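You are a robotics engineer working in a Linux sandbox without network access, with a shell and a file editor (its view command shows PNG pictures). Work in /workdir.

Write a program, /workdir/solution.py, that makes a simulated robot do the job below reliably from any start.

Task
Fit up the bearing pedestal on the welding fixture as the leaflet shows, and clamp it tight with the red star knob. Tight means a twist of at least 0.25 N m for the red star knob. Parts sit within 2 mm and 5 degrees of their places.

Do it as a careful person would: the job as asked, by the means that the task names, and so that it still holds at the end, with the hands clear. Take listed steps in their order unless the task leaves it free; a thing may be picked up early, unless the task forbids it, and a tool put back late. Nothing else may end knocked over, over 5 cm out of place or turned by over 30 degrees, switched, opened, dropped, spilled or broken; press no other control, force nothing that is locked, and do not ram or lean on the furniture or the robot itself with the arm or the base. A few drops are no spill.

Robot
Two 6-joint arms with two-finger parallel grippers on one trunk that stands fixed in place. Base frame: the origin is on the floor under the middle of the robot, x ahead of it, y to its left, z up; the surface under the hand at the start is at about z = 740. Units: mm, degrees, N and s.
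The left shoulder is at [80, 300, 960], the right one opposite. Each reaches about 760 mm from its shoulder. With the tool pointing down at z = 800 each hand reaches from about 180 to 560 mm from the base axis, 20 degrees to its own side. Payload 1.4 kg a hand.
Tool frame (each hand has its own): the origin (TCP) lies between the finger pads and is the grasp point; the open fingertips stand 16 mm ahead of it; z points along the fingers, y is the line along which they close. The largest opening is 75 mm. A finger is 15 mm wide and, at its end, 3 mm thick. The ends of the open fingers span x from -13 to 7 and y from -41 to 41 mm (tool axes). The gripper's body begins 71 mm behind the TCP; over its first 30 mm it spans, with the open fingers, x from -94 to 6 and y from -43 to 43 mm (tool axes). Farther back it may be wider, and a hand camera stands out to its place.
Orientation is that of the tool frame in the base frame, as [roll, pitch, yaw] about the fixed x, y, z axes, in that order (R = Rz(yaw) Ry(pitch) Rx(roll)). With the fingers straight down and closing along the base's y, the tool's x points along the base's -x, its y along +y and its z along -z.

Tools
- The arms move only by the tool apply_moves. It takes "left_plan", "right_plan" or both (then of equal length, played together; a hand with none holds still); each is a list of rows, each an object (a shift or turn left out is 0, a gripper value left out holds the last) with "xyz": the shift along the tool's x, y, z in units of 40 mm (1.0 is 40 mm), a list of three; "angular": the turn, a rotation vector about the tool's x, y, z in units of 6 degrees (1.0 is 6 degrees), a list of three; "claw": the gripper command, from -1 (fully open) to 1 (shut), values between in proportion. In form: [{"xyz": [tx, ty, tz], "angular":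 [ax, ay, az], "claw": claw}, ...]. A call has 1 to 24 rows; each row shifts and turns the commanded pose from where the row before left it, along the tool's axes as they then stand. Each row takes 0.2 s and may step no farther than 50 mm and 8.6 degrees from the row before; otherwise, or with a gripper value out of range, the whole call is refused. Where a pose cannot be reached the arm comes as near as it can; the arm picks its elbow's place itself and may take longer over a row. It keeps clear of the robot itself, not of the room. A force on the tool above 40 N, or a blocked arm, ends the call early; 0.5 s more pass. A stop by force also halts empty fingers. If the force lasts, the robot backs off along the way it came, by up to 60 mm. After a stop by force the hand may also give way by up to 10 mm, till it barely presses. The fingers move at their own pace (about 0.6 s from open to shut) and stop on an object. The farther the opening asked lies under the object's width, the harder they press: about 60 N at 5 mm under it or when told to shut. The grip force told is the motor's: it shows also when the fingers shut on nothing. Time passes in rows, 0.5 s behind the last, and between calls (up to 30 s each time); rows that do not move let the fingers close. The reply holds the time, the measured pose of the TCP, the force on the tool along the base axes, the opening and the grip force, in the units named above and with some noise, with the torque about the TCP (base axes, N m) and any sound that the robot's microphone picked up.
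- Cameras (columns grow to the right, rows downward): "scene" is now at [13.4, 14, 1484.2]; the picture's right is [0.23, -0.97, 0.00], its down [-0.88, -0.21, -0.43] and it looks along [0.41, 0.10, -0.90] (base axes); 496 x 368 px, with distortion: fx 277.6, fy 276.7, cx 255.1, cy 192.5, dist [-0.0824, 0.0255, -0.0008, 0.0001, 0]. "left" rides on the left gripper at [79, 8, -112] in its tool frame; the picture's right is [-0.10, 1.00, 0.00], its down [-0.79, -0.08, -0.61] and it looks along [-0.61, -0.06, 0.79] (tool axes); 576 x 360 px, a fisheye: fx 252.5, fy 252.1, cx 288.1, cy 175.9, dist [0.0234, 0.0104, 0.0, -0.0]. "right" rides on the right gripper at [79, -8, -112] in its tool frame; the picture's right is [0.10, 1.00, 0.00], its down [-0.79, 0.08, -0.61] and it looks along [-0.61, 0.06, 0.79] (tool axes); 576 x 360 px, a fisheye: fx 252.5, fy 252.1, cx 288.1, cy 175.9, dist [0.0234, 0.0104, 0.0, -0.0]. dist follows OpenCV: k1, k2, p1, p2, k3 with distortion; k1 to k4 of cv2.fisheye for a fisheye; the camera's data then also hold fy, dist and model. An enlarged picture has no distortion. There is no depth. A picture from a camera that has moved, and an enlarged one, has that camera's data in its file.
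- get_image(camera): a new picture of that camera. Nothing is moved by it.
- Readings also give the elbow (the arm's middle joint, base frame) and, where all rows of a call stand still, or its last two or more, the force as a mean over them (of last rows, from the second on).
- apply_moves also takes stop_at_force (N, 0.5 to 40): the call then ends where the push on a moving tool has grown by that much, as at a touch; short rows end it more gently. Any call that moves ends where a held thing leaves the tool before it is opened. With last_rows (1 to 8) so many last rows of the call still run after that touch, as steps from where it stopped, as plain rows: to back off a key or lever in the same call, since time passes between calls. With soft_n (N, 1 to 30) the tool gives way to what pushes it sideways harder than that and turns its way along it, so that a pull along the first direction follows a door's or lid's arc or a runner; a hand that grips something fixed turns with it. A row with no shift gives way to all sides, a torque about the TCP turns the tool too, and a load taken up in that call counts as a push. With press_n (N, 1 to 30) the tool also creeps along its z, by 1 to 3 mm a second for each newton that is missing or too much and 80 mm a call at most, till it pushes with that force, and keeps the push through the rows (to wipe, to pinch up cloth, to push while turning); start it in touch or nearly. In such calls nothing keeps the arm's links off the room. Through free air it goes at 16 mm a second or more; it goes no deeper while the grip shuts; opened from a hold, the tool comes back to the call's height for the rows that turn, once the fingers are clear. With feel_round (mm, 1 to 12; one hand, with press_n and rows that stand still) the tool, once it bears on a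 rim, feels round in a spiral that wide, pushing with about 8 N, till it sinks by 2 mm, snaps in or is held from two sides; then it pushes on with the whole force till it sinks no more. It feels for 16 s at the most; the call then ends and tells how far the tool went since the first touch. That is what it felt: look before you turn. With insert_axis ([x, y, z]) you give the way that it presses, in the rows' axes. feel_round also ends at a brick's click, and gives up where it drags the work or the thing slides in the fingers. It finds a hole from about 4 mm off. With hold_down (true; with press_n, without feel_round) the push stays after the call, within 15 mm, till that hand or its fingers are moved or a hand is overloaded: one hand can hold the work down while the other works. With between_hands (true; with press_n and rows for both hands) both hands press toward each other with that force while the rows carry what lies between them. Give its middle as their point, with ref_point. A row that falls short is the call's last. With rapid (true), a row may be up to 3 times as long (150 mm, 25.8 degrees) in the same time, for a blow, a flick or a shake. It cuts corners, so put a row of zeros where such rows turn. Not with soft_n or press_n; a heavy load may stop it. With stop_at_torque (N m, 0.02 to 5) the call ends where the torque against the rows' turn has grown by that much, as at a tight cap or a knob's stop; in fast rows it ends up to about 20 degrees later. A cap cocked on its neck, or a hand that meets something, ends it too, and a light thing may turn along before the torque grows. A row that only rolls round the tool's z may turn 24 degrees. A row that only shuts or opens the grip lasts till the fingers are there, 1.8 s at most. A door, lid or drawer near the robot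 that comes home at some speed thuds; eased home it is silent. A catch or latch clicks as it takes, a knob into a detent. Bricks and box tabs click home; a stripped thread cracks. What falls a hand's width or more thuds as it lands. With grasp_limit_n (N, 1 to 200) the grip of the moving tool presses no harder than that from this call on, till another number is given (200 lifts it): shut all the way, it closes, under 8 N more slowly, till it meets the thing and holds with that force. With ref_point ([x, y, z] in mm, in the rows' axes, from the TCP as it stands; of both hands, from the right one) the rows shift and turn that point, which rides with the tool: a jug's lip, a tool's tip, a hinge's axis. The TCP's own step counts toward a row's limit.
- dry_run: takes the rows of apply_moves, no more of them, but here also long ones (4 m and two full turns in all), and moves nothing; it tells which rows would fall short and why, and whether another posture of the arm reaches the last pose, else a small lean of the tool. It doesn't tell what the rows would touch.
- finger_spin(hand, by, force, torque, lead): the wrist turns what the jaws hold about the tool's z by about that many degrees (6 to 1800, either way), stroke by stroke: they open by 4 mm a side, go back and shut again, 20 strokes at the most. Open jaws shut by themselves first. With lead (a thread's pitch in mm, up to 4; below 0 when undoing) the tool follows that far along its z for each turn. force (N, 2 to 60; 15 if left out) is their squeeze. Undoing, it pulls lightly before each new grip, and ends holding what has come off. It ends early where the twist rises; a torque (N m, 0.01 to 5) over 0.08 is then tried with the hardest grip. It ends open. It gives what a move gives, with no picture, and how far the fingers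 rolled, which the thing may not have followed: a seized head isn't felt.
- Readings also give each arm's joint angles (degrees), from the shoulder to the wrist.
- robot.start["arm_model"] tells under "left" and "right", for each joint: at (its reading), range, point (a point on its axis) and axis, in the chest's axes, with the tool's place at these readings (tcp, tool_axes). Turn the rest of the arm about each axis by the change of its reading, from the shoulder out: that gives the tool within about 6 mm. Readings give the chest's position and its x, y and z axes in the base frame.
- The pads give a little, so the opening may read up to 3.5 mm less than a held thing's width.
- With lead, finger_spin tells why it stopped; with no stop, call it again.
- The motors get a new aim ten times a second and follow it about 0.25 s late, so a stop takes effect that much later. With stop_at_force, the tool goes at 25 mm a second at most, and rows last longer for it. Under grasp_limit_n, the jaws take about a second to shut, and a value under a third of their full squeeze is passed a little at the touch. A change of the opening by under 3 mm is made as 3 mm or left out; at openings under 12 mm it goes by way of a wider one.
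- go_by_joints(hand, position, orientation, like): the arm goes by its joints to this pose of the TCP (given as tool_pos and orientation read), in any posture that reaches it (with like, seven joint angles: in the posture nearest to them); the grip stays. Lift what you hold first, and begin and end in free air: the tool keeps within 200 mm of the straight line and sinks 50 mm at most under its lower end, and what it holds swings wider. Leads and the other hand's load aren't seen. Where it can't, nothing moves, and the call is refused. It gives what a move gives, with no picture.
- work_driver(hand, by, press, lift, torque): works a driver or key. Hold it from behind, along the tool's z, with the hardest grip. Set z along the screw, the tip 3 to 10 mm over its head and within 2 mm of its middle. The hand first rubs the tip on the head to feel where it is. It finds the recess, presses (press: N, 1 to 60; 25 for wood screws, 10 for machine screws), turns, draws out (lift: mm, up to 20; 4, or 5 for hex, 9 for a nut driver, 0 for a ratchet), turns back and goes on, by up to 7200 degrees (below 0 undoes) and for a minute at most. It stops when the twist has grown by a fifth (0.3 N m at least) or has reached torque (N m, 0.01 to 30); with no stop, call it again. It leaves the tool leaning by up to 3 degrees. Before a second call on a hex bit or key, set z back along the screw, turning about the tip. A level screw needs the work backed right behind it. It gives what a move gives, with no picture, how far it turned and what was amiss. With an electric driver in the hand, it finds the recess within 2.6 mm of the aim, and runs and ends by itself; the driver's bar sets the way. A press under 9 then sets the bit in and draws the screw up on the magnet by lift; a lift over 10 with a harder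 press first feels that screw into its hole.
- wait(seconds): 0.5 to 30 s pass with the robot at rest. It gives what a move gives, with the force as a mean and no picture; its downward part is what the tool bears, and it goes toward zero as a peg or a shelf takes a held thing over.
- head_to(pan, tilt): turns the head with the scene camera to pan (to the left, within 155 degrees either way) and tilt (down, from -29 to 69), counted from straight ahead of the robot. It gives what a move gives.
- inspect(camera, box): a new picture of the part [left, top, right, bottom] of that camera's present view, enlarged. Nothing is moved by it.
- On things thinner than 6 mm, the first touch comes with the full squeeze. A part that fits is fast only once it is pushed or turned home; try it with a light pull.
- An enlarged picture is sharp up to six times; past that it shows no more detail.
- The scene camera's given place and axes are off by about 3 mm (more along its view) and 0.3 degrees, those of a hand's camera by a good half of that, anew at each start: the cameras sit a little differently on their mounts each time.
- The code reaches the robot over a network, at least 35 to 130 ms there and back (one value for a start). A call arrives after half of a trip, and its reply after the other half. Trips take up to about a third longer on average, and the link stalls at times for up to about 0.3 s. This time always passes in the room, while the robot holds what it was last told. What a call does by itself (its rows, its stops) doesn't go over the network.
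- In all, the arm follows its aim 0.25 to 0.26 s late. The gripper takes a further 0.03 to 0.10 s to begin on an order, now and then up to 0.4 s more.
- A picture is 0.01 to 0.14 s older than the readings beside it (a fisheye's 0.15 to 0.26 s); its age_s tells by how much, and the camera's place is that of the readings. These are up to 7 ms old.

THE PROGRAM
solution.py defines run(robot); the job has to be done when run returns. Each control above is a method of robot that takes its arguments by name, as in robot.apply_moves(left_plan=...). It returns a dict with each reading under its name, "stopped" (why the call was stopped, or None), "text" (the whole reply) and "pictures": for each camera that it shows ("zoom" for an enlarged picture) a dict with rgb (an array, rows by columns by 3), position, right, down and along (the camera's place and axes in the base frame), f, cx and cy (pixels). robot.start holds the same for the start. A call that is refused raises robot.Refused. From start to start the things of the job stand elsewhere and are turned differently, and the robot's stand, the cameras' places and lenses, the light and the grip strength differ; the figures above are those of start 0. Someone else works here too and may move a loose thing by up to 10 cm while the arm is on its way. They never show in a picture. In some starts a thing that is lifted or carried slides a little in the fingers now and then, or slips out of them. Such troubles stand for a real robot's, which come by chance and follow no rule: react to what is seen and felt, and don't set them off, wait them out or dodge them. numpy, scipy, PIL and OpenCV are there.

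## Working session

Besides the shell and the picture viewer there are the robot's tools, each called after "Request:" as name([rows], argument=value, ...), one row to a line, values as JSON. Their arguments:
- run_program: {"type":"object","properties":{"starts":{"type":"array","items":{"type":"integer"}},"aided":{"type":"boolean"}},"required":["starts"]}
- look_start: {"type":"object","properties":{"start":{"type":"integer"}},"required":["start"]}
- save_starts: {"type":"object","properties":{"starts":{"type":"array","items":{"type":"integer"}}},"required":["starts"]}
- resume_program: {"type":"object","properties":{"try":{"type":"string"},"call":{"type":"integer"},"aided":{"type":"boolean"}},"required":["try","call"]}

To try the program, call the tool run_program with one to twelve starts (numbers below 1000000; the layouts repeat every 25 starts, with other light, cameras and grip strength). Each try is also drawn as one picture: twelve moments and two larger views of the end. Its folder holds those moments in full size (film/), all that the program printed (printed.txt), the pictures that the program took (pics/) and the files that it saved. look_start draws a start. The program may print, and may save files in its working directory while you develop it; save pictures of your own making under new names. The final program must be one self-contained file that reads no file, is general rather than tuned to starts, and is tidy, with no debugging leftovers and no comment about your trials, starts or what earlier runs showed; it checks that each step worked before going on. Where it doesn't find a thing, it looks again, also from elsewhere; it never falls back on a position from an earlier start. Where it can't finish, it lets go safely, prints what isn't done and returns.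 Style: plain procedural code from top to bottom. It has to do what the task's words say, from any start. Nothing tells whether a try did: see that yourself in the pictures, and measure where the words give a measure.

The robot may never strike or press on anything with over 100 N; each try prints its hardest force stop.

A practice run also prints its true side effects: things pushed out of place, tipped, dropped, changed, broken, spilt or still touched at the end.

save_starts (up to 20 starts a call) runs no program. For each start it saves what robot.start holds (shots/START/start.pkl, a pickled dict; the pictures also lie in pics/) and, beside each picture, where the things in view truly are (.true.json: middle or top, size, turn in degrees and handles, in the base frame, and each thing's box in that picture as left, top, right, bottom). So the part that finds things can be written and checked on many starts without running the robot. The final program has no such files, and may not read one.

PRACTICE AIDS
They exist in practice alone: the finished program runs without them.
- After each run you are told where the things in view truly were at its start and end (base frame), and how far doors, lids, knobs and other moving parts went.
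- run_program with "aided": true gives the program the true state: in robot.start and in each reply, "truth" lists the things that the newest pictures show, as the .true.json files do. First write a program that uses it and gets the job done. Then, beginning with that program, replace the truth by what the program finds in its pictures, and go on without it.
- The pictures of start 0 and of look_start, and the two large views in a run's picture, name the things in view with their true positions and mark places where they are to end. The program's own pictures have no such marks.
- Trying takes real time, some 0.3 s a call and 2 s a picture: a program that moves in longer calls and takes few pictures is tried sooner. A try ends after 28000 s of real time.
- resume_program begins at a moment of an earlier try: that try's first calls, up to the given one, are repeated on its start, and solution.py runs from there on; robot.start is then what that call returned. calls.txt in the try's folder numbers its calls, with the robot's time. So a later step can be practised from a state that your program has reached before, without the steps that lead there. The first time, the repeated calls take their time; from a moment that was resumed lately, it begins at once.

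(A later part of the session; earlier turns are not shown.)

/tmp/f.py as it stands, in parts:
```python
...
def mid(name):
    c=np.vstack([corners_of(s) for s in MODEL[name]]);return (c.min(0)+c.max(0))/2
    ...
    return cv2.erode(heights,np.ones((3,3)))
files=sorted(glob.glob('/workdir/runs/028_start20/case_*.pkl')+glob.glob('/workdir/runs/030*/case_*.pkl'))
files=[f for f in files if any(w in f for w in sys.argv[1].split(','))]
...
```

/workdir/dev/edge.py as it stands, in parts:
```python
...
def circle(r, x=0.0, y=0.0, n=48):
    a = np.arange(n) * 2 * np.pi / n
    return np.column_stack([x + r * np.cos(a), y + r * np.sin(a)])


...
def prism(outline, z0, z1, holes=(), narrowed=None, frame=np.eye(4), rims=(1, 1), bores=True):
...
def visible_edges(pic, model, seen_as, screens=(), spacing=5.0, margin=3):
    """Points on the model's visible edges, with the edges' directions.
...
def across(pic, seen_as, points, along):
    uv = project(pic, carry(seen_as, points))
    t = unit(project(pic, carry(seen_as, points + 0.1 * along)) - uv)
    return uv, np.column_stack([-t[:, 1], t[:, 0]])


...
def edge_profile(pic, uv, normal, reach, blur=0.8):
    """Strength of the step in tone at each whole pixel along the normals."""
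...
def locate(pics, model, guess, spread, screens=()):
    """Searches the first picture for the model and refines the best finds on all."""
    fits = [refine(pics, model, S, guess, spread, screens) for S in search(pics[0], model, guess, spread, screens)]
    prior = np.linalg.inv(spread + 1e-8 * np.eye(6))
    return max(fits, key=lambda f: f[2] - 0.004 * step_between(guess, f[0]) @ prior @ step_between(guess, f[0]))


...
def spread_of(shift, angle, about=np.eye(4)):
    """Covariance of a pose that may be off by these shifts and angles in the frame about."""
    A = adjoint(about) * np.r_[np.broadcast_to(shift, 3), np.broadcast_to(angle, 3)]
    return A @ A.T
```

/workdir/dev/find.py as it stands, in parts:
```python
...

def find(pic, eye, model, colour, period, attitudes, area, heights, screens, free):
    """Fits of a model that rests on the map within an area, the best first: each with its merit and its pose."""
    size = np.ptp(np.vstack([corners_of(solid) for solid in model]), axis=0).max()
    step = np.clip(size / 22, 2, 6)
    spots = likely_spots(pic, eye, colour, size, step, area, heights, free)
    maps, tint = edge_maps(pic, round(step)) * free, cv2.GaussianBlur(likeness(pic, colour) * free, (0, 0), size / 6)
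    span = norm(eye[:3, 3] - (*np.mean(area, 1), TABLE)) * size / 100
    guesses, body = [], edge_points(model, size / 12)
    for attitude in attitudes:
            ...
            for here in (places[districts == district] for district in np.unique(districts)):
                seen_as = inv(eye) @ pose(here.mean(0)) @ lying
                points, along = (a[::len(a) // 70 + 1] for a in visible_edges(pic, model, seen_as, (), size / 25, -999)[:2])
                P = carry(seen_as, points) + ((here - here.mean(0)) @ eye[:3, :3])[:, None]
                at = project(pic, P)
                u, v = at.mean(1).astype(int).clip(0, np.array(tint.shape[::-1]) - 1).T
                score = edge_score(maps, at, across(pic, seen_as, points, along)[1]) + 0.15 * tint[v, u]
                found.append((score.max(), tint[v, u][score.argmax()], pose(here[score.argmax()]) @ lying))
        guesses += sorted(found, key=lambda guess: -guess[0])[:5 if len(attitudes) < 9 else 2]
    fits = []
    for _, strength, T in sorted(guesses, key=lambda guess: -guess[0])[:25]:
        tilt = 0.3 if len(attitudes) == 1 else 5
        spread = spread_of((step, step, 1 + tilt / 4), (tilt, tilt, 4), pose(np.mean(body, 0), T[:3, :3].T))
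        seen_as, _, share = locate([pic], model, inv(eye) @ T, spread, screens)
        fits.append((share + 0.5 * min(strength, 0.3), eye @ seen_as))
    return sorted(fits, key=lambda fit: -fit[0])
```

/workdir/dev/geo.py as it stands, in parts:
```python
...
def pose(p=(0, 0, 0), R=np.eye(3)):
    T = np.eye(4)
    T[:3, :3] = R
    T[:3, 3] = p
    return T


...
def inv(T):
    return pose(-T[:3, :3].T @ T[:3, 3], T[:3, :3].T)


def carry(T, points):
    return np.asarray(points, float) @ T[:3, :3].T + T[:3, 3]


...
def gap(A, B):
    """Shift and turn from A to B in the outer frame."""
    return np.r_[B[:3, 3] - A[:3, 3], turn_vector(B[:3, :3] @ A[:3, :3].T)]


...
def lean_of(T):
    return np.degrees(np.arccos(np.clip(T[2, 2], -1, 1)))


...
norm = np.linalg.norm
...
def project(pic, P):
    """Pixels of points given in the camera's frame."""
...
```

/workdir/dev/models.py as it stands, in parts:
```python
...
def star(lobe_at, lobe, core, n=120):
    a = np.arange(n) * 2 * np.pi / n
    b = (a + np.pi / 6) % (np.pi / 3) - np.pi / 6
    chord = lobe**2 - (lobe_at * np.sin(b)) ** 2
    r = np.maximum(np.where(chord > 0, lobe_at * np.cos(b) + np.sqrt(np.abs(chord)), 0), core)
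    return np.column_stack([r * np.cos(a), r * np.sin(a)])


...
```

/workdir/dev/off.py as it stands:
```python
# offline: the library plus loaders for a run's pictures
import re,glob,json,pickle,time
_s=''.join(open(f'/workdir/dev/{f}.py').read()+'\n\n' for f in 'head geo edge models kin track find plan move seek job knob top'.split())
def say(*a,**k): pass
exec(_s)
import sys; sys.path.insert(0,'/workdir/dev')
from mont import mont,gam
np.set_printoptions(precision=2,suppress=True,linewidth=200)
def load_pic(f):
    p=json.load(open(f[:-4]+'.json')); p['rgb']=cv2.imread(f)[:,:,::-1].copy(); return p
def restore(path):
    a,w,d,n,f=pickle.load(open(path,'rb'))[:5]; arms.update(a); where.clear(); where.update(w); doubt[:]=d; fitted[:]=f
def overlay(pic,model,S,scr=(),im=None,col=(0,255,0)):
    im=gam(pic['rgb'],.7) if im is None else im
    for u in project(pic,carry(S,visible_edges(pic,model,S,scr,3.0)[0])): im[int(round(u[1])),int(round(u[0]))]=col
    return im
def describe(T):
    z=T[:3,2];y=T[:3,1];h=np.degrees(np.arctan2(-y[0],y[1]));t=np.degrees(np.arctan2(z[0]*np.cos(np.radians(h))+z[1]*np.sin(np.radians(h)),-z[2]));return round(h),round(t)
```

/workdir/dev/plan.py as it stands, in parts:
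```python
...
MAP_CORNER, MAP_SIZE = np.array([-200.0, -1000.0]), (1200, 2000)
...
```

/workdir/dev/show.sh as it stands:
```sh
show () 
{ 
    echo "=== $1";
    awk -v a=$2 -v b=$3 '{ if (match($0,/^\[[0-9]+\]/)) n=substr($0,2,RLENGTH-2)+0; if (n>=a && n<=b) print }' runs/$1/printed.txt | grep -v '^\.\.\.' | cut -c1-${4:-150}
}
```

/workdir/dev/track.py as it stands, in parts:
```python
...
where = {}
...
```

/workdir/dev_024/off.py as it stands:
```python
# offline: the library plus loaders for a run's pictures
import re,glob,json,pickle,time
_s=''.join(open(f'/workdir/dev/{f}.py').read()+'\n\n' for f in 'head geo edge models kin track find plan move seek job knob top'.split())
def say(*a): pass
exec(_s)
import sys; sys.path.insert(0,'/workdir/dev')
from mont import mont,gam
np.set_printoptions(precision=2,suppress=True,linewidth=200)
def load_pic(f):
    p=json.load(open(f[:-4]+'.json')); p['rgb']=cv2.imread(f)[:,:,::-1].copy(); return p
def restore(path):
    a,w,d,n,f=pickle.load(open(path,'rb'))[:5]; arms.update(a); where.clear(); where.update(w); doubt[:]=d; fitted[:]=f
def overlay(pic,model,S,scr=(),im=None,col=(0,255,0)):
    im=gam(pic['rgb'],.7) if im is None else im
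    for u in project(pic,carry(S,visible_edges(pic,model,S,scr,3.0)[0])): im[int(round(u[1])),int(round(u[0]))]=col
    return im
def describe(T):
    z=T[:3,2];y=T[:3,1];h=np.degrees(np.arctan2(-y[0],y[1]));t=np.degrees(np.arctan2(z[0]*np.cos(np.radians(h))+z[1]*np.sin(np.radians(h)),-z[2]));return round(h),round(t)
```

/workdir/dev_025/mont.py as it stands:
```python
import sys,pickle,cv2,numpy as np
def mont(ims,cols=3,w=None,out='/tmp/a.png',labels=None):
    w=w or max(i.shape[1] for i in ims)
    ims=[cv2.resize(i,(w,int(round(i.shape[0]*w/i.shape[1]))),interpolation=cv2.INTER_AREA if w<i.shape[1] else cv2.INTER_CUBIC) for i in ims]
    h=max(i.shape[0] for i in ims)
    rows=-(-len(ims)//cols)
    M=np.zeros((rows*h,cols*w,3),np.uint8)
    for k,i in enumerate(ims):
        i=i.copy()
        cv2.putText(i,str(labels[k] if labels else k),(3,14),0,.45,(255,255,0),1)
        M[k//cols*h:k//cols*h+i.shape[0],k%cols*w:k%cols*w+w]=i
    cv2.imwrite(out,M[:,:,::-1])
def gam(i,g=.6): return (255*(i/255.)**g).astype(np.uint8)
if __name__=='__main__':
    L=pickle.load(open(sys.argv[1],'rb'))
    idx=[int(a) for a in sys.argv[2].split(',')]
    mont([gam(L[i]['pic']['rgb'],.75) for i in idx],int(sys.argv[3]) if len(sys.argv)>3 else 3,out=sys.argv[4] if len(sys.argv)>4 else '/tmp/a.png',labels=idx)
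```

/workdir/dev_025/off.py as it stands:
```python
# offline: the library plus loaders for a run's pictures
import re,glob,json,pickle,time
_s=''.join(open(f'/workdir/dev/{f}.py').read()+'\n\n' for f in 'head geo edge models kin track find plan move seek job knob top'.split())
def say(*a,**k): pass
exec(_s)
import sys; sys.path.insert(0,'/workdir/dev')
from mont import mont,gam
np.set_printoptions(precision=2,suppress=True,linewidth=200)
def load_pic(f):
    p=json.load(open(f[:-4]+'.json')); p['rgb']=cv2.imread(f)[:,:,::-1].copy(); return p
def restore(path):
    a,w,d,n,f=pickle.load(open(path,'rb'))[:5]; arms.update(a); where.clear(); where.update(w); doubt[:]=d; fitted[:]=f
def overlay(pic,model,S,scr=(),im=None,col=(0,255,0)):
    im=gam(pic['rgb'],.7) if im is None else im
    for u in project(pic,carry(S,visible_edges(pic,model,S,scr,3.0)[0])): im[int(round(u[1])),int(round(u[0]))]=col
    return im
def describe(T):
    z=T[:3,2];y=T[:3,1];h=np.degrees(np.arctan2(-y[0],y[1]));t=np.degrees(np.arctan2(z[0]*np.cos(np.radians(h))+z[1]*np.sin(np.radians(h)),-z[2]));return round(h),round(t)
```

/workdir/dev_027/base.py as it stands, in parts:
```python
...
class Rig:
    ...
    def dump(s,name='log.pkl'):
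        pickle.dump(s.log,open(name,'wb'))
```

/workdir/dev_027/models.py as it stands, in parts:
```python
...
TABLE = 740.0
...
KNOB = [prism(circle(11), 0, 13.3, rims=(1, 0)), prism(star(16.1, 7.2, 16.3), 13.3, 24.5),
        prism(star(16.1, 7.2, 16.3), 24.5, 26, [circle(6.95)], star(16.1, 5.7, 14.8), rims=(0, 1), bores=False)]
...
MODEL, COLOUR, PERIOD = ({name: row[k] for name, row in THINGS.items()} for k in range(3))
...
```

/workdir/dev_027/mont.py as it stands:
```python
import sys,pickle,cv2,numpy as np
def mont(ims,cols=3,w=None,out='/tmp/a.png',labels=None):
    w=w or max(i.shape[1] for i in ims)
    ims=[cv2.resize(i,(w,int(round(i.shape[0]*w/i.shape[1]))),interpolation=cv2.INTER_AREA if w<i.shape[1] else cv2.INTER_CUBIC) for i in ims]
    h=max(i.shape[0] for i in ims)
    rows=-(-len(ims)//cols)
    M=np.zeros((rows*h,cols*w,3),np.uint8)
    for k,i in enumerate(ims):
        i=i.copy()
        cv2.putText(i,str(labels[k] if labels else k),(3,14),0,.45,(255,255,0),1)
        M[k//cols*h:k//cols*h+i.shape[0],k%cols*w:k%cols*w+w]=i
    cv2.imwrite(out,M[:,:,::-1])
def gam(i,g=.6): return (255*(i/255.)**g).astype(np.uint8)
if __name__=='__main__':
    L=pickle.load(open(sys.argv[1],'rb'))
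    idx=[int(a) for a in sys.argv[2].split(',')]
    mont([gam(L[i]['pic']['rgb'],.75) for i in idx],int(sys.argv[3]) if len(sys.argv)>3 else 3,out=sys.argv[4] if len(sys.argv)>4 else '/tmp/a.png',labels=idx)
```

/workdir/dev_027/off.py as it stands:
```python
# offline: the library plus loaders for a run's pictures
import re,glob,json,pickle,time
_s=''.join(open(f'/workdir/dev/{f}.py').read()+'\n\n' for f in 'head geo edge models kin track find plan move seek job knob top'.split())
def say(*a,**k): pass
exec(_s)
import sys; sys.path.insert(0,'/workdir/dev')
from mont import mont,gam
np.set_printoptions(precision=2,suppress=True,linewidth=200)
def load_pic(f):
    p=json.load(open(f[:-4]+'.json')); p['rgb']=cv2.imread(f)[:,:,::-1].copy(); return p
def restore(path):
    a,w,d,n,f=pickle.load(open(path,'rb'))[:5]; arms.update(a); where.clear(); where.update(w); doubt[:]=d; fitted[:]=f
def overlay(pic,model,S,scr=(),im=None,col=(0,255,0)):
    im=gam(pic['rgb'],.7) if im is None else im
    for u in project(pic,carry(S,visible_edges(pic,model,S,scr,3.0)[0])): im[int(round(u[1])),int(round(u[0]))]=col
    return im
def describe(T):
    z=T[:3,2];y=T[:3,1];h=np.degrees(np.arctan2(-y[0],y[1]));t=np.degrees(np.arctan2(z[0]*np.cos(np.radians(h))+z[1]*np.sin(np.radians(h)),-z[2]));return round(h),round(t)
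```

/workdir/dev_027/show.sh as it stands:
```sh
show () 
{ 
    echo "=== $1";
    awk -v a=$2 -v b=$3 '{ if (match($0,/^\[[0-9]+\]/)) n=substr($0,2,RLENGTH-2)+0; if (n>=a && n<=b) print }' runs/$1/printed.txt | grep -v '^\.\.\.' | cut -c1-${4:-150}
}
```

```bash
cat /tmp/bash_jobs.1000/55d17b00fa5d/rc 2>/dev/null; ps aux | grep f.py | head -3; sort -k2,2 -s /tmp/f1.txt; cat /tmp/f2.txt
```

```text
0
agent     7055  0.0  0.0   4320  2652 ?        S    03:43   0:00 grep f.py
20 boss      t  0: | rank 2 0.99 false 1.12 Z 0.74 t0 dz1 other 0.37 3s | rank 0 1.05 false 0.83 Z 0.71 t0 dz0 other 0.44 4s
21 boss      t  0: | rank 0 1.05 false 0.87 Z 0.71 t0 dz1 other 0.49 3s | rank 0 1.10 false 0.85 Z 0.68 t0 dz1 other 0.43 3s
22 boss      t 90: | rank -1 0.23 false 0.94 Z 0.73 t90 dz-0 other 0.23 3s | rank 0 1.00 false 0.82 Z 0.69 t90 dz-2 other 0.23 4s
23 boss      t  0: | rank 0 1.08 false 1.02 Z 0.77 t0 dz1 other 0.50 3s | rank 0 1.06 false 0.86 Z 0.81 t1 dz1 other 0.51 3s
26 boss      t  0: | rank 0 1.08 false 0.85 Z 0.86 t1 dz-0 other 0.53 3s | rank 0 1.08 false 0.87 Z 0.90 t1 dz0 other 0.57 3s
27 boss      t180: | rank 2 0.94 false 1.04 Z 0.60 t1 dz-2 other 0.53 3s | rank 2 0.98 false 1.01 Z 0.60 t1 dz-4 other 0.51 3s
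28 boss      t 90: | rank 0 1.04 false 0.76 Z 0.73 t90 dz2 other 0.18 5s | rank 0 1.10 false 0.72 Z 0.73 t90 dz1 other 0.20 4s
33 boss      t 90: | rank 0 0.96 false 0.89 Z 0.72 t90 dz1 other 0.26 3s | rank 0 1.12 false 0.78 Z 0.73 t90 dz0 other 0.27 4s
35 boss      t  0: | rank 0 1.05 false 0.87 Z 0.73 t0 dz1 other 0.44 3s | rank 0 1.07 false 0.82 Z 0.77 t0 dz1 other 0.41 3s
37 boss      t  0: | rank 1 1.05 false 1.15 Z 0.87 t0 dz1 other 0.57 2s | rank 0 1.04 false 0.86 Z 0.73 t0 dz1 other 0.42 3s
20 econd pin t 90: | rank 0 1.11 false 0.80 Z 0.73 t91 dz2 other 0.22 7s | rank 0 1.06 false 0.75 Z 0.72 t90 dz-1 other 0.25 8s
35 econd pin t 75: | rank 0 1.00 false 0.75 Z 0.79 t75 dz-1 other 0.43 7s | rank 0 0.88 false 0.85 Z 0.76 t75 dz-0 other 0.36 8s
37 econd pin t 90: | rank 0 0.99 false 0.98 Z 0.76 t90 dz-0 other 0.00 6s | rank 0 1.04 false 0.97 Z 0.83 t89 dz-2 other 0.56 6s
21 first pin t 75: | rank 0 1.02 false 0.86 Z 0.79 t74 dz-2 other 0.47 7s
22 first pin t 75: | rank 0 1.13 false 0.81 Z 0.75 t76 dz0 other 0.39 8s | rank 0 0.99 false 0.79 Z 0.81 t76 dz-1 other 0.39 7s
23 first pin t 75: | rank 0 1.02 false 0.92 Z 0.85 t74 dz-2 other 0.49 7s | rank 0 1.05 false 0.83 Z 0.72 t75 dz-2 other 0.52 7s
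24 first pin t 75: | rank 0 1.13 false 0.86 Z 0.71 t76 dz-0 other 0.45 7s | rank 0 1.08 false 0.85 Z 0.78 t76 dz-1 other 0.39 7s
26 first pin t 89: | rank 0 1.10 false 0.89 Z 0.76 t89 dz-2 other 0.44 7s | rank 0 1.01 false 0.84 Z 0.72 t89 dz-1 other 0.29 7s
27 first pin t 90: | rank 0 1.04 false 0.87 Z 0.81 t90 dz-1 other 0.31 6s | rank 0 1.09 false 0.81 Z 0.75 t93 dz2 other 0.00 7s
28 first pin t  0: | rank 0 1.11 false 0.74 Z 0.92 t1 dz1 other 0.30 7s | rank 0 1.11 false 0.79 Z 0.92 t0 dz1 other 0.29 7s
33 first pin t 75: | rank 0 1.03 false 0.88 Z 0.84 t75 dz-3 other 0.54 8s | rank 0 1.01 false 0.93 Z 0.74 t76 dz-2 other 0.43 7s
20 knob      t  0: | rank 0 0.92 false 0.85 Z 0.83 t0 dz-2 other 0.66 12s
21 knob      t 90: | rank 0 1.00 false 0.76 Z 0.69 t90 dz-2 other 0.38 9s | rank 0 0.87 false 0.64 Z 0.82 t90 dz-2 other 0.21 11s
22 knob      t 51: | rank 0 0.90 false 0.76 Z 0.81 t51 dz-3 other 0.20 12s | rank 0 0.97 false 0.84 Z 0.77 t51 dz-3 other 0.21 11s
23 knob      t 45: | rank 0 0.95 false 0.68 Z 0.89 t44 dz-3 other 0.25 12s | rank 0 0.90 false 0.68 Z 0.88 t44 dz-3 other 0.24 12s
24 knob      t180: | rank 0 1.02 false 0.73 Z 0.82 t179 dz-2 other 0.78 12s
26 knob      t  0: | rank 0 0.87 false 0.85 Z 0.87 t0 dz-2 other 0.70 12s | rank 0 0.91 false 0.81 Z 0.89 t0 dz-1 other 0.69 12s
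28 knob      t  0: | rank 0 0.93 false 0.83 Z 0.85 t0 dz-2 other 0.66 10s | rank 0 0.93 false 0.83 Z 0.89 t0 dz-2 other 0.67 11s
33 knob      t  0: | rank 0 0.90 false 0.86 Z 0.85 t0 dz-1 other 0.71 12s | rank 0 0.88 false 0.87 Z 0.84 t0 dz-2 other 0.68 12s
20 pad       t  0: | rank 0 1.15 false 0.57 Z 0.94 t1 dz1 other 0.22 2s | rank 0 1.10 false 1.00 Z 0.82 t1 dz1 other 0.00 2s
22 pad       t  0: | rank 0 1.08 false 0.79 Z 0.86 t0 dz1 other 0.13 2s | rank 0 1.06 false 1.00 Z 0.83 t0 dz1 other 0.19 3s
23 pad       t  0: | rank 0 1.12 false 0.76 Z 0.91 t0 dz0 other 0.18 3s | rank 0 1.10 false 0.77 Z 0.81 t1 dz0 other 0.15 3s
24 pad       t  0: | rank 0 0.97 false 0.70 Z 0.85 t0 dz1 other 0.25 3s | rank 3 0.97 false 1.00 Z 0.87 t0 dz1 other 0.00 3s
26 pad       t  0: | rank 0 1.15 false 0.65 Z 0.93 t1 dz2 other 0.36 3s | rank 0 0.98 false 0.75 Z 0.79 t0 dz1 other 0.17 3s
28 pad       t  0: | rank 0 1.08 false 0.64 Z 0.83 t0 dz0 other 0.16 3s | rank 0 1.11 false 1.00 Z 0.79 t0 dz1 other 0.13 3s
33 pad       t  0: | rank 0 1.08 false 0.57 Z 0.86 t0 dz2 other 0.37 3s | rank 0 1.01 false 0.62 Z 0.86 t1 dz2 other 0.34 3s
37 pad       t  0: | rank 0 1.03 false 0.73 Z 0.82 t0 dz1 other 0.31 3s | rank 0 0.99 false 0.90 Z 0.81 t0 dz1 other 0.16 2s
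20 ide plate t 55: | rank -1 0.52 false 0.92 | rank 1 0.88 false 0.92 Z 0.76 t56 dz-1 other 0.28 20s
21 econd web t 90: | rank 1 1.00 false 1.04 Z 0.84 t89 dz-3 other 0.00 48s | rank 0 1.08 false 0.97 Z 0.83 t89 dz3 other 0.00 53s
22 ide plate t  0: | rank 0 0.85 false 0.82 Z 0.66 t2 dz1 other 0.00 18s | rank -1 0.55 false 0.82 Z 0.58 t18 dz-3 other 0.50 18s
23 ide plate t111: | rank 0 0.97 false 0.94 Z 0.73 t111 dz-0 other 0.00 18s | rank 0 1.07 false 0.86 Z 0.76 t112 dz1 other 0.00 20s
24 econd web t118: | rank 0 0.98 false 0.91 Z 0.85 t119 dz-1 other 0.39 48s | rank 0 0.94 false 0.89 Z 0.81 t119 dz-1 other 0.38 51s
26 econd web t122: | rank 0 1.10 false 1.00 Z 0.91 t123 dz1 other 0.72 48s | rank 0 1.08 false 0.96 Z 0.90 t124 dz0 other 0.49 46s
27 first web t 90: | rank 1 1.05 false 1.09 Z 0.83 t91 dz-1 other 0.00 39s | rank 0 1.06 false 0.89 Z 0.86 t90 dz-2 other 0.00 36s
28 econd web t  0: | rank 0 0.95 false 0.95 Z 0.81 t0 dz1 other 0.00 36s | rank -1 0.69 false 1.09
33 ide plate t  0: | rank -1 0.45 false 0.88 | rank -1 0.33 false 0.80
35 first web t 90: | rank 0 1.13 false 1.10 Z 0.80 t90 dz0 other 0.00 36s | rank 0 1.03 false 0.97 Z 0.81 t89 dz-0 other 0.00 36s
37 econd web t121: | rank 0 1.07 false 0.99 Z 0.86 t122 dz-0 other 0.47 38s | rank 2 1.04 false 1.15 Z 0.84 t121 dz-1 other 0.61 39s
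```

```bash
cd /workdir/dev; cat > /tmp/g.py <<'P'
exec(open('/workdir/dev/off.py').read())
ims=[]
for s,n,vi in ((27,'boss',0),(27,'boss',1),(33,'boss',1),(28,'boss',1),(24,'knob',0),(21,'knob',1)):
    c=pickle.load(open(f'/workdir/runs/030_start{s}/case_{n}.pkl','rb'));v=c['views'][vi];t=c['true'];eye=v['eye'];where.clear();where.update(c['where'])
    x,y=t['centre'][:2];pic=v['raw']
    att=[A for A in ATTITUDES[n] if abs(lean_of(A)-t['tilt'])<5]
    fits=find(pic,eye,MODEL[n],COLOUR[n],PERIOD[n],att*2,((x-12,x+12),(y-12,y+12)),np.full(MAP_SIZE,TABLE),v['screens'],np.ones(pic['rgb'].shape[:2],np.uint8))
    S,_,sh=max((locate([v['zoom']],MODEL[n],inv(eye)@T,spread_of(2,3),v['screens']) for m,T in fits[:4]),key=lambda f:f[2])
    z=v['zoom'];u=project(z,carry(S,(0,0,11)));k=z['f']/S[2,3]*30;a,b=(u-k).astype(int).clip(0),(u+k).astype(int)
    print(s,n,sh,(eye@S)[:3,3],lean_of(eye@S))
    im=gam(z['rgb'],.8)[a[1]:b[1],a[0]:b[0]];f=500/im.shape[1];im=cv2.resize(im,None,fx=f,fy=f,interpolation=cv2.INTER_CUBIC)
    for p in project(z,carry(S,visible_edges(z,MODEL[n],S,(),5.0)[0])): cv2.circle(im,tuple(np.round((p-a+.5)*f-.5).astype(int).tolist()),1,(0,255,0),-1)
    ims.append(im[::-1,::-1])
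mont(ims,3,w=500)
P
python3 /tmp/g.py
```

```text
27 boss 0.48322994322413965 [381.1  291.06 761.25] 177.63425903865658
27 boss 0.49775358513815376 [382.79 289.9  758.7 ] 176.93076303860562
33 boss 0.7152570817570244 [348.75 216.98 756.73] 89.50324490425992
28 boss 0.7192764962439838 [611.79 225.39 758.5 ] 89.99174986790011
24 knob 0.8209278030300414 [290.7  145.3  765.32] 179.4767633087426
21 knob 0.8376790519685258 [417.73 275.13 759.01] 89.8960801985448
```

View /tmp/a.png

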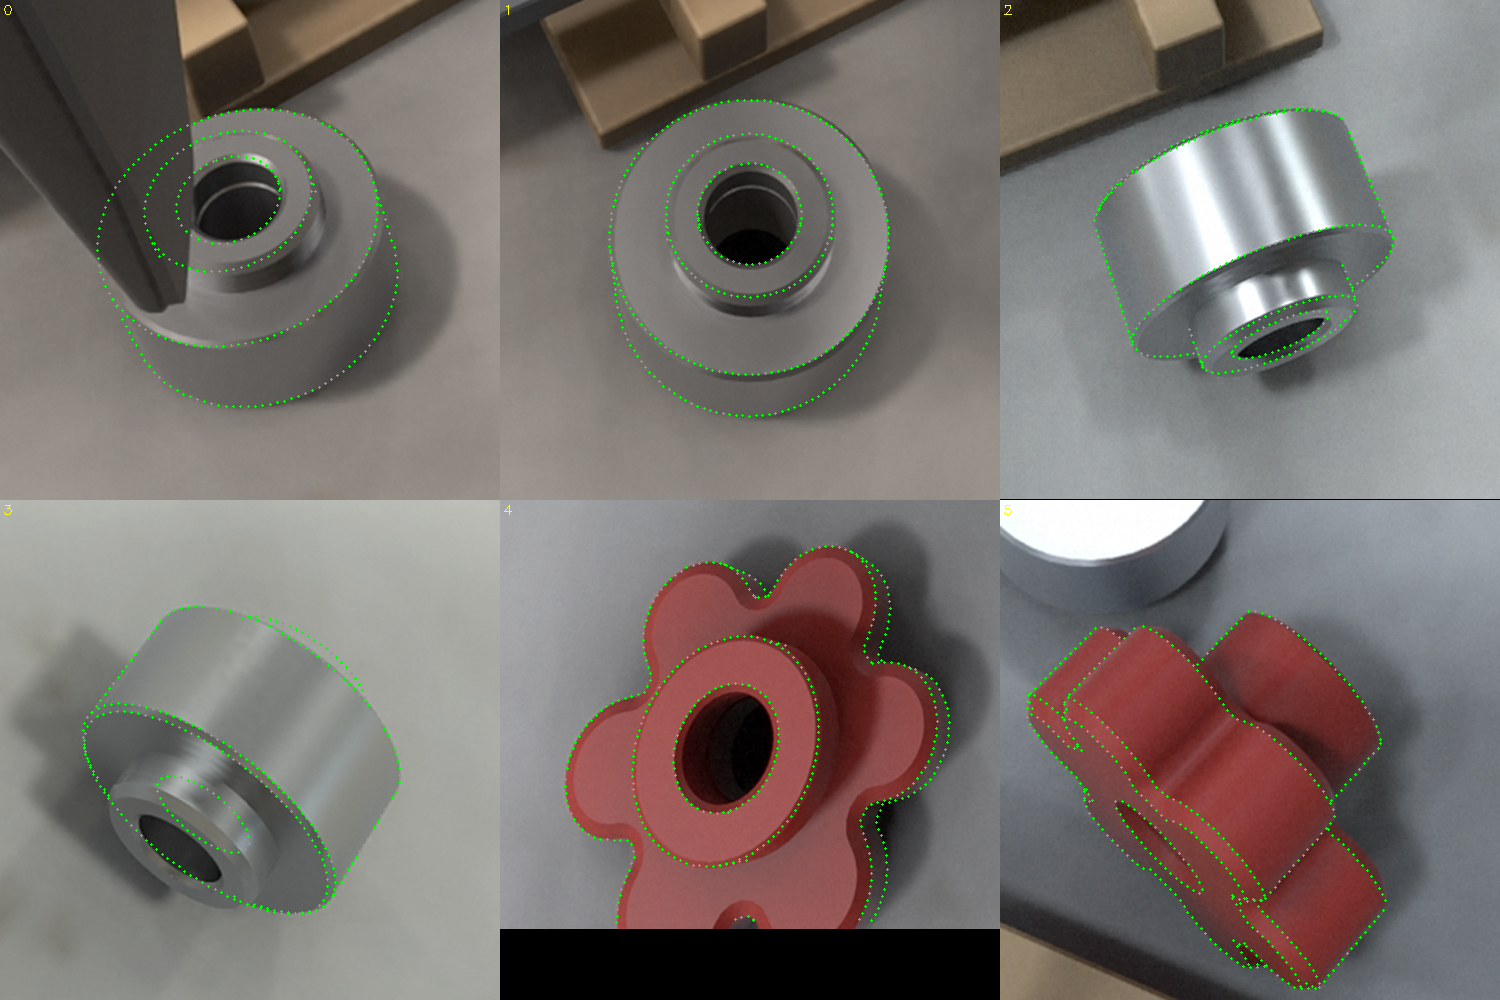

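```bash
cd /workdir/dev; python3 - <<'P'
def sub(f,a,b,n=1):
    s=open(f).read(); assert s.count(a)>=1,(f,a); open(f,'w').write(s.replace(a,b) if n==0 else s.replace(a,b,n))
sub('find.py','''        guesses += sorted(found, key=lambda guess: -guess[0])[:5 if len(attitudes) < 9 else 2]
''','''        guesses += distinct(found, size, 4 if len(attitudes) < 9 else 2)
''')
sub('find.py','''def find(pic''','''def distinct(finds, size, count):
    """So many of the best finds, each a tuple from its merit to its pose, that differ clearly from one another."""
    kept = []
    for find in sorted(finds, key=lambda find: -find[0]):
        if len(kept) < count and all(norm(gap(find[-1], other[-1]) / np.repeat((size / 4, 20), 3)) > 1 for other in kept):
            kept.append(find)
    return kept


def find(pic''')
P
cat > /tmp/c.py <<'P'
# cache raw-stage candidates for boss and knob
exec(open('/tmp/f.py').read().split('files=sorted')[0])
C=[]
for f in sorted(glob.glob('/workdir/runs/028_start20/case_*.pkl')+glob.glob('/workdir/runs/030*/case_*.pkl')):
    if sys.argv[1] not in f: continue
    c=pickle.load(open(f,'rb'));name=c['name'];t=c['true']
    if not t: continue
    where.clear();where.update(c['where'])
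    for v in c['views']:
        eye=v['eye'];pic=v['raw'];x,y=t['centre'][:2]
        if norm(v['spot'][:2]-(x,y))>120: continue
        fits=find(pic,eye,MODEL[name],COLOUR[name],PERIOD[name],ATTITUDES[name],((x-15,x+15),(y-15,y+15)),np.full(MAP_SIZE,TABLE),v['screens'],np.ones(pic['rgb'].shape[:2],np.uint8))
        C.append((f.split('start')[1][:2],t,{**v,'raw':{k:a for k,a in pic.items() if k in v['zoom']or k in('dist','model','fy')}},distinct(fits,40,10)))
pickle.dump(C,open(f'/tmp/C_{sys.argv[1]}.pkl','wb'))
P
export OMP_NUM_THREADS=1; python3 /tmp/c.py boss & python3 /tmp/c.py knob; wait
cat > /tmp/d.py <<'P'
exec(open('/tmp/f.py').read().split('files=sorted')[0])
def bevel(outline, inner, z0, z1, hole):
    return prism(inner,z0,z1,[hole],outline,rims=(1,0))
def boss(c1=.8,c2=.6,rb=5.55,cb=6.2,h=5.5):
    return [bevel(circle(10),circle(10-c1),0,c1,circle(cb)),prism(circle(10),c1,h,[circle(rb)],rims=(1,0)),
            prism(circle(17-c2),h,h+c2,narrowed=circle(17),rims=(1,0)),prism(circle(17),h+c2,20.9,[circle(rb)],bores=False),
            prism(circle(17),20.9,21.5,[circle(cb)],circle(16.4),rims=(0,1),bores=False)]
def knob(c=1.5,c1=.6,rb=5.4,cb=6.2):
    S,s=star(16.1,7.2,16.3),star(16.1,7.2-c,16.3-c)
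    return [bevel(circle(11),circle(11-c1),0,c1,circle(cb)),prism(circle(11),c1,13.3-c,rims=(1,0)),prism(s,13.3-c,13.3,narrowed=S,rims=(1,0))]+KNOB[1:]
def evidence(pic,model,S,scr):
    p,a,_,_=visible_edges(pic,model,S,scr,4.0);g=edge_profile(pic,*across(pic,S,p,a),3)
    m=g[:,2:5].max(1);pk=m>=np.maximum(g[:,1],g[:,5]);k=4*S[2,3]/pic['f']
    return [k*((pk*m/(m+f)).sum()-b*len(m)) for f,b in((.5,.25),(1,.15),(2,.1))]
name=sys.argv[1];C=pickle.load(open(f'/tmp/C_{name}.pkl','rb'))
for label,model in (('old',MODEL[name]),('new',eval(name)())):
  print(label)
  for s,t,v,fits in C:
    eye=v['eye'];Z=[]
    for m,T in fits:
        S,_,sh=locate([v['zoom']],model,inv(eye)@T,spread_of((1.5,1.5,2),3,pose(mid(name),T[:3,:3].T)),v['screens']);Z.append((np.array([sh]+evidence(v['zoom'],model,S,v['screens'])),eye@S))
    ok=[abs(lean_of(T)-t['tilt'])<10 and norm(carry(T,mid(name))[:2]-t['centre'][:2])<9 for e,T in Z]
    b=max([z for z,o in zip(Z,ok) if o] or Z,key=lambda z:z[0][2]);o=[e for e,T in Z if T[:3,2]@b[1][:3,2]<.9]
    print(s,t['tilt'],any(ok),b[0],np.max(o,0)/b[0] if o else '')
P
python3 /tmp/d.py boss > /tmp/f1.txt & python3 /tmp/d.py knob > /tmp/f2.txt; wait; paste <(sed -n '/old/,/new/p' /tmp/f1.txt | cut -c1-70 | awk '{printf "%-70s\n",$0}') <(sed -n '/new/,$p' /tmp/f1.txt); paste <(sed -n '/old/,/new/p' /tmp/f2.txt | cut -c1-70| awk '{printf "%-70s\n",$0}') <(sed -n '/new/,$p' /tmp/f2.txt)
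```

```text
old                                                                   	new
20 0 True [ 0.74 83.13 82.   62.61] [0.56 0.31 0.39 0.41]             	20 0 True [  0.76 106.65 105.91  83.41] [0.65 0.35 0.44 0.44]
20 0 True [ 0.7  80.64 82.58 65.46] [0.62 0.33 0.42 0.45]             	20 0 True [  0.72 107.02 108.41  87.21] [0.59 0.38 0.49 0.49]
21 0 True [ 0.7  83.22 84.61 66.97] [0.68 0.33 0.4  0.4 ]             	21 0 True [  0.72 105.55 107.91  87.71] [0.63 0.37 0.46 0.46]
21 0 True [  0.67  98.71 100.36  81.31] [0.64 0.34 0.43 0.45]         	21 0 True [  0.7  120.28 121.76  99.54] [0.62 0.46 0.54 0.54]
22 90 True [ 0.72 53.91 54.38 42.13] [0.48 0.39 0.52 0.57]            	22 90 True [ 0.77 62.37 63.73 49.27] [0.44 0.18 0.36 0.4 ]
22 90 True [ 0.67 59.64 61.77 49.83] [1.01 1.07 1.04 1.01]            	22 90 True [ 0.79 94.45 91.3  70.94] [0.86 0.7  0.74 0.76]
23 0 True [ 0.76 90.12 91.63 73.73] [0.67 0.31 0.38 0.38]             	23 0 True [  0.77 111.03 113.25  92.83] [0.64 0.33 0.44 0.45]
23 0 True [  0.82 111.33 116.95 101.3 ] [0.61 0.46 0.51 0.53]         	23 0 True [  0.82 126.28 132.99 115.45] [0.63 0.43 0.52 0.53]
26 0 True [  0.86 127.91 132.23 113.35] [0.61 0.4  0.46 0.48]         	26 0 True [  0.86 144.13 149.36 128.36] [0.67 0.48 0.56 0.57]
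26 0 True [  0.89 128.19 130.82 110.84] [0.63 0.44 0.49 0.52]         	26 0 True [  0.88 143.25 146.85 124.96] [0.67 0.5  0.57 0.58]
27 180 True [ 0.48 33.95 38.26 30.73] [1.26 1.66 1.52 1.47]           	27 180 True [ 0.63 89.14 90.23 71.97] [0.9  0.64 0.68 0.68]
27 180 True [ 0.5  48.35 56.32 47.61] [1.18 1.27 1.16 1.09]           	27 180 True [  0.68 126.8  125.75  98.87] [0.85 0.55 0.6  0.61]
28 90 True [ 0.73 75.68 72.31 53.89] [0.9  0.74 0.77 0.77]            	28 90 True [  0.82 111.69 103.81  77.44] [0.84 0.63 0.67 0.67]
28 90 True [ 0.72 69.9  67.48 50.34] [0.9  0.81 0.84 0.84]            	28 90 True [  0.8  110.61 103.26  77.59] [0.83 0.58 0.62 0.62]
33 90 True [ 0.71 56.49 59.49 48.73] [0.85 0.92 0.89 0.87]            	33 90 True [ 0.78 72.25 75.21 61.01] [0.76 0.68 0.71 0.71]
33 90 True [ 0.72 75.9  76.52 62.47] [0.98 0.81 0.85 0.88]            	33 90 True [  0.85 105.59 103.79  83.65] [0.86 0.71 0.74 0.74]
35 0 True [  0.72  98.03 100.78  82.59] [0.6  0.36 0.44 0.47]         	35 0 True [  0.73 120.12 122.81 101.39] [0.64 0.44 0.53 0.54]
35 0 True [  0.77 115.2  116.36  94.62] [0.52 0.31 0.39 0.42]         	35 0 True [  0.79 137.76 138.67 113.41] [0.64 0.49 0.57 0.58]
37 0 True [  0.87 116.97 118.7   97.42] [0.6  0.25 0.32 0.32]         	37 0 True [  0.88 142.02 144.87 121.19] [0.65 0.52 0.58 0.58]
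37 0 True [  0.72  97.39 101.09  83.9 ] [0.69 0.37 0.43 0.43]         	37 0 True [  0.75 126.16 130.32 109.91] [0.64 0.43 0.52 0.53]
new                                                                   	
old                                                                   	new
20 0 True [  0.84 198.25 193.1  152.18] [0.8  0.49 0.52 0.52]         	20 0 True [  0.84 196.61 191.95 151.54] [0.66 0.46 0.5  0.5 ]
20 0 True [  0.84 186.59 171.42 126.59] [0.79 0.52 0.55 0.56]         	20 0 True [  0.85 186.16 171.15 126.47] [0.67 0.48 0.52 0.51]
21 90 True [  0.7  105.17 107.38  85.14] [0.93 0.96 0.93 0.9 ]        	21 90 True [  0.76 160.73 154.38 119.25] [0.85 0.62 0.64 0.64]
21 90 True [  0.82 135.72 121.84  87.11] [ 0.25 -0.11 -0.01  0.  ]    	21 90 True [  0.78 119.27 108.44  77.03] [ 0.23 -0.2  -0.05 -0.05]
22 51 True [  0.81 152.69 142.19 106.33] [ 0.24 -0.11 -0.01 -0.01]    	22 51 True [  0.75 128.19 121.82  91.17] [ 0.28 -0.21 -0.04 -0.03]
22 51 True [  0.77 155.49 145.51 109.34] [ 0.26 -0.06  0.04  0.06]    	22 51 True [  0.7  134.99 128.07  95.82] [ 0.28 -0.14  0.01  0.03]
23 45 True [  0.88 173.02 165.16 131.01] [ 0.22 -0.07  0.03  0.04]    	23 45 True [  0.83 154.66 150.9  120.94] [ 0.25 -0.11  0.02  0.04]
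23 45 True [  0.86 170.07 165.03 132.11] [ 0.25 -0.01  0.09  0.11]    	23 45 True [  0.81 150.91 148.98 119.99] [ 0.26 -0.08  0.06  0.1 ]
24 180 True [  0.82 121.89 119.45  93.85] [0.93 1.37 1.35 1.33]       	24 180 True [  0.81 188.83 179.21 137.18] [0.96 0.89 0.91 0.92]
24 180 True [  0.8  138.99 131.53  99.93] [0.98 1.18 1.18 1.17]       	24 180 True [  0.76 164.41 154.5  115.5 ] [0.79 0.65 0.71 0.72]
26 0 True [  0.88 182.45 162.52 115.09] [0.8  0.51 0.55 0.56]         	26 0 True [  0.88 183.12 163.06 115.5 ] [0.71 0.49 0.53 0.52]
26 0 True [  0.9  195.02 175.13 126.36] [0.77 0.51 0.55 0.57]         	26 0 True [  0.9  196.82 176.67 127.41] [0.71 0.48 0.52 0.51]
28 0 True [  0.85 201.46 190.79 146.77] [0.76 0.49 0.53 0.55]         	28 0 True [  0.86 201.53 190.78 146.74] [0.65 0.44 0.49 0.49]
28 0 True [  0.89 214.5  200.24 152.56] [0.76 0.48 0.52 0.54]         	28 0 True [  0.88 214.34 200.26 152.74] [0.69 0.48 0.52 0.51]
33 0 True [  0.85 201.03 189.76 146.38] [0.83 0.57 0.6  0.62]         	33 0 True [  0.85 200.33 189.2  145.99] [0.69 0.49 0.53 0.51]
33 0 True [  0.84 204.73 194.16 150.49] [0.81 0.55 0.59 0.6 ]         	33 0 True [  0.84 205.38 194.9  151.14] [0.69 0.49 0.52 0.51]
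new                                                                   	
```

```bash
cd /workdir; python3 - <<'P'
import re,glob,numpy as np
np.set_printoptions(precision=2,suppress=True,linewidth=200)
S=[]
for f in sorted(glob.glob('runs/02[57]*/printed.txt')+glob.glob('runs/030*/printed.txt')):
    seq=[];last=-9
    for l in open(f):
        m=re.match(r'\[(\d+)\]\s+down (\S+) (stuck \d|done) miss \[([^\]]*)\] lead \[([^\]]*)\] F \[([^\]]*)\]',l)
        if m:
            n=int(m[1]);r=[float(m[2])]+[float(x) for k in (4,5,6) for x in m[k].split()]+[m[3]=='done']
            if n!=last+1 or seq and seq[-1][-1]:
                if seq: S.append(np.array(seq))
                seq=[]
            seq.append(r);last=n
P=np.array([np.r_[a,b,k] for s in S for k,(a,b) in enumerate(zip(s,s[1:])) if a[9]<4 and b[9]<4])
print(len(P))
for nm,i in(('x',1),('y',2)):
    for lab,m in(('first',P[:,-1]==0),('later',P[:,-1]>0)):
        a,b=P[m,i],P[m,11+i];c=np.polyfit(a,b,1);print(nm,lab,m.sum(),'sd',a.std().round(2),b.std().round(2),'mean',a.mean().round(2),b.mean().round(2),'slope',c[0].round(2),'res',(b-np.polyval(c,a)).std().round(2))
# first step of a sequence that follows a done one
P
grep -h -A14 'PLAN first side' runs/027_start17/printed.txt | tail -1; source dev/show.sh; n=$(grep 'PLAN first side' runs/027_start17/printed.txt | head -1| sed 's/\[\([0-9]*\)\].*/\1/'); show 027_start17 $((n+12)) $((n+42)) 140
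```

```text
1447
x first 621 sd 1.24 1.12 mean -0.05 -0.12 slope 0.46 res 0.97
x later 826 sd 2.81 2.91 mean -1.11 -1.11 slope 0.99 res 0.91
y first 621 sd 1.12 1.09 mean 0.14 0.07 slope 0.72 res 0.74
y later 826 sd 2.56 2.58 mean 0.83 0.83 slope 0.92 res 1.07
[183]     down 17.9 stuck 0 miss [0.02 2.24 0.25] lead [-0.44  0.96 -0.46] F [ 2.87  1.43 -0.61]
=== 027_start17
[168]   see right first side plate 0.81 [-0.08 -0.02  0.3   0.03 -0.02 -0.  ] 
[169]     down 23.1 stuck 0 miss [ 3.09  0.03 -0.2 ] lead [-0.26 -1.32 -0.45] F [-5.84  1.28 -0.45]
[170]     down 20.5 done miss [ 1.98 -0.22 -0.29] lead [ 1.9  -1.3   2.21] F [2.47 0.08 0.73]
[171]     down 11.4 stuck 0 miss [ 0.27 -0.46 -0.39] lead [ 3.89 -1.52  2.35] F [ 5.39 -0.47 -0.13]
[172]     down 4.2 stuck 0 miss [-0.3  -0.21 -0.35] lead [ 4.08 -1.84  4.72] F [3.03 0.03 1.5 ]
[173]     down -0.2 done miss [ 0.75 -0.23 -0.31] lead [ 3.87 -1.99  2.46] F [0.26 0.01 0.99]
[174] gripped first side plate 46.7 [ 0.56 -0.21  0.42 -0.18  0.18 -0.31]
[177]   see right first side plate 0.82 [-0.23  1.63  0.92  1.86  0.05 -0.29] 
[182]   see right fixture 0.79 [-0.2   0.11  0.19  0.01  0.05  0.01] 
[182]   see right foot plate 0.85 [-1.67  0.24  0.29  0.04  0.16 -0.05] 
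[182]   see right first side plate 0.83 [-0.03 -0.09  0.02 -0.07 -0.03 -0.03] 
[182]   over first side plate 5.5 [ -3.07   0.2  -21.33   0.23   0.17   0.11]
[183]     down 17.9 stuck 0 miss [0.02 2.24 0.25] lead [-0.44  0.96 -0.46] F [ 2.87  1.43 -0.61]
[184]     down 14.3 stuck 0 miss [-1.    0.8   0.26] lead [-0.43  2.53  1.88] F [-0.03 -0.34  0.3 ]
[185]     down 10.2 done miss [-1.2   0.15  0.23] lead [-1.13  3.09 -0.07] F [-0.34 -0.02  0.91]
[187]   see right fixture 0.78 [-0.14  0.14  0.05  0.05  0.01 -0.01] 
[187]   see right foot plate 0.73 [-0.22 -0.01  0.13  0.03  0.02 -0.04] 
[187]   see right first side plate 0.86 [-0.    0.37 -0.21  0.85  0.03  0.05] UP
[187]   over first side plate 5.5 [-1.14 -0.19 -4.25  0.04  1.12  0.09]
[188]     down 1.9 stuck 0 miss [-0.66 -1.33 -0.05] lead [-2.29  3.26 -0.58] F [-8.15 -3.92 -2.06]
[189]     down 0.4 done miss [-0.31 -1.75 -0.11] lead [-2.75  2.32  0.9 ] F [-4.43 -1.67  0.76]
[191]   see right fixture 0.88 [-0.15  0.08 -0.07 -0.04  0.03  0.06] 
[191]   see right first side plate 0.89 [ 0.24 -0.19 -0.15 -0.27 -0.04 -0.08] 
[195]   see right first side plate 0.77 [-0.2   0.26  0.07  0.05  0.08  0.07] 
[195] SEATED? first side plate [1.33 0.55 0.17] [-0.69  1.13  0.55]
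[195] CHECKPOINT second side plate t 355 real 472
[195] PLAN second side plate right (-3, 25) (0, 25) 0.9 42 50.0 True [ 604.67 -340.87  745.  ]
```

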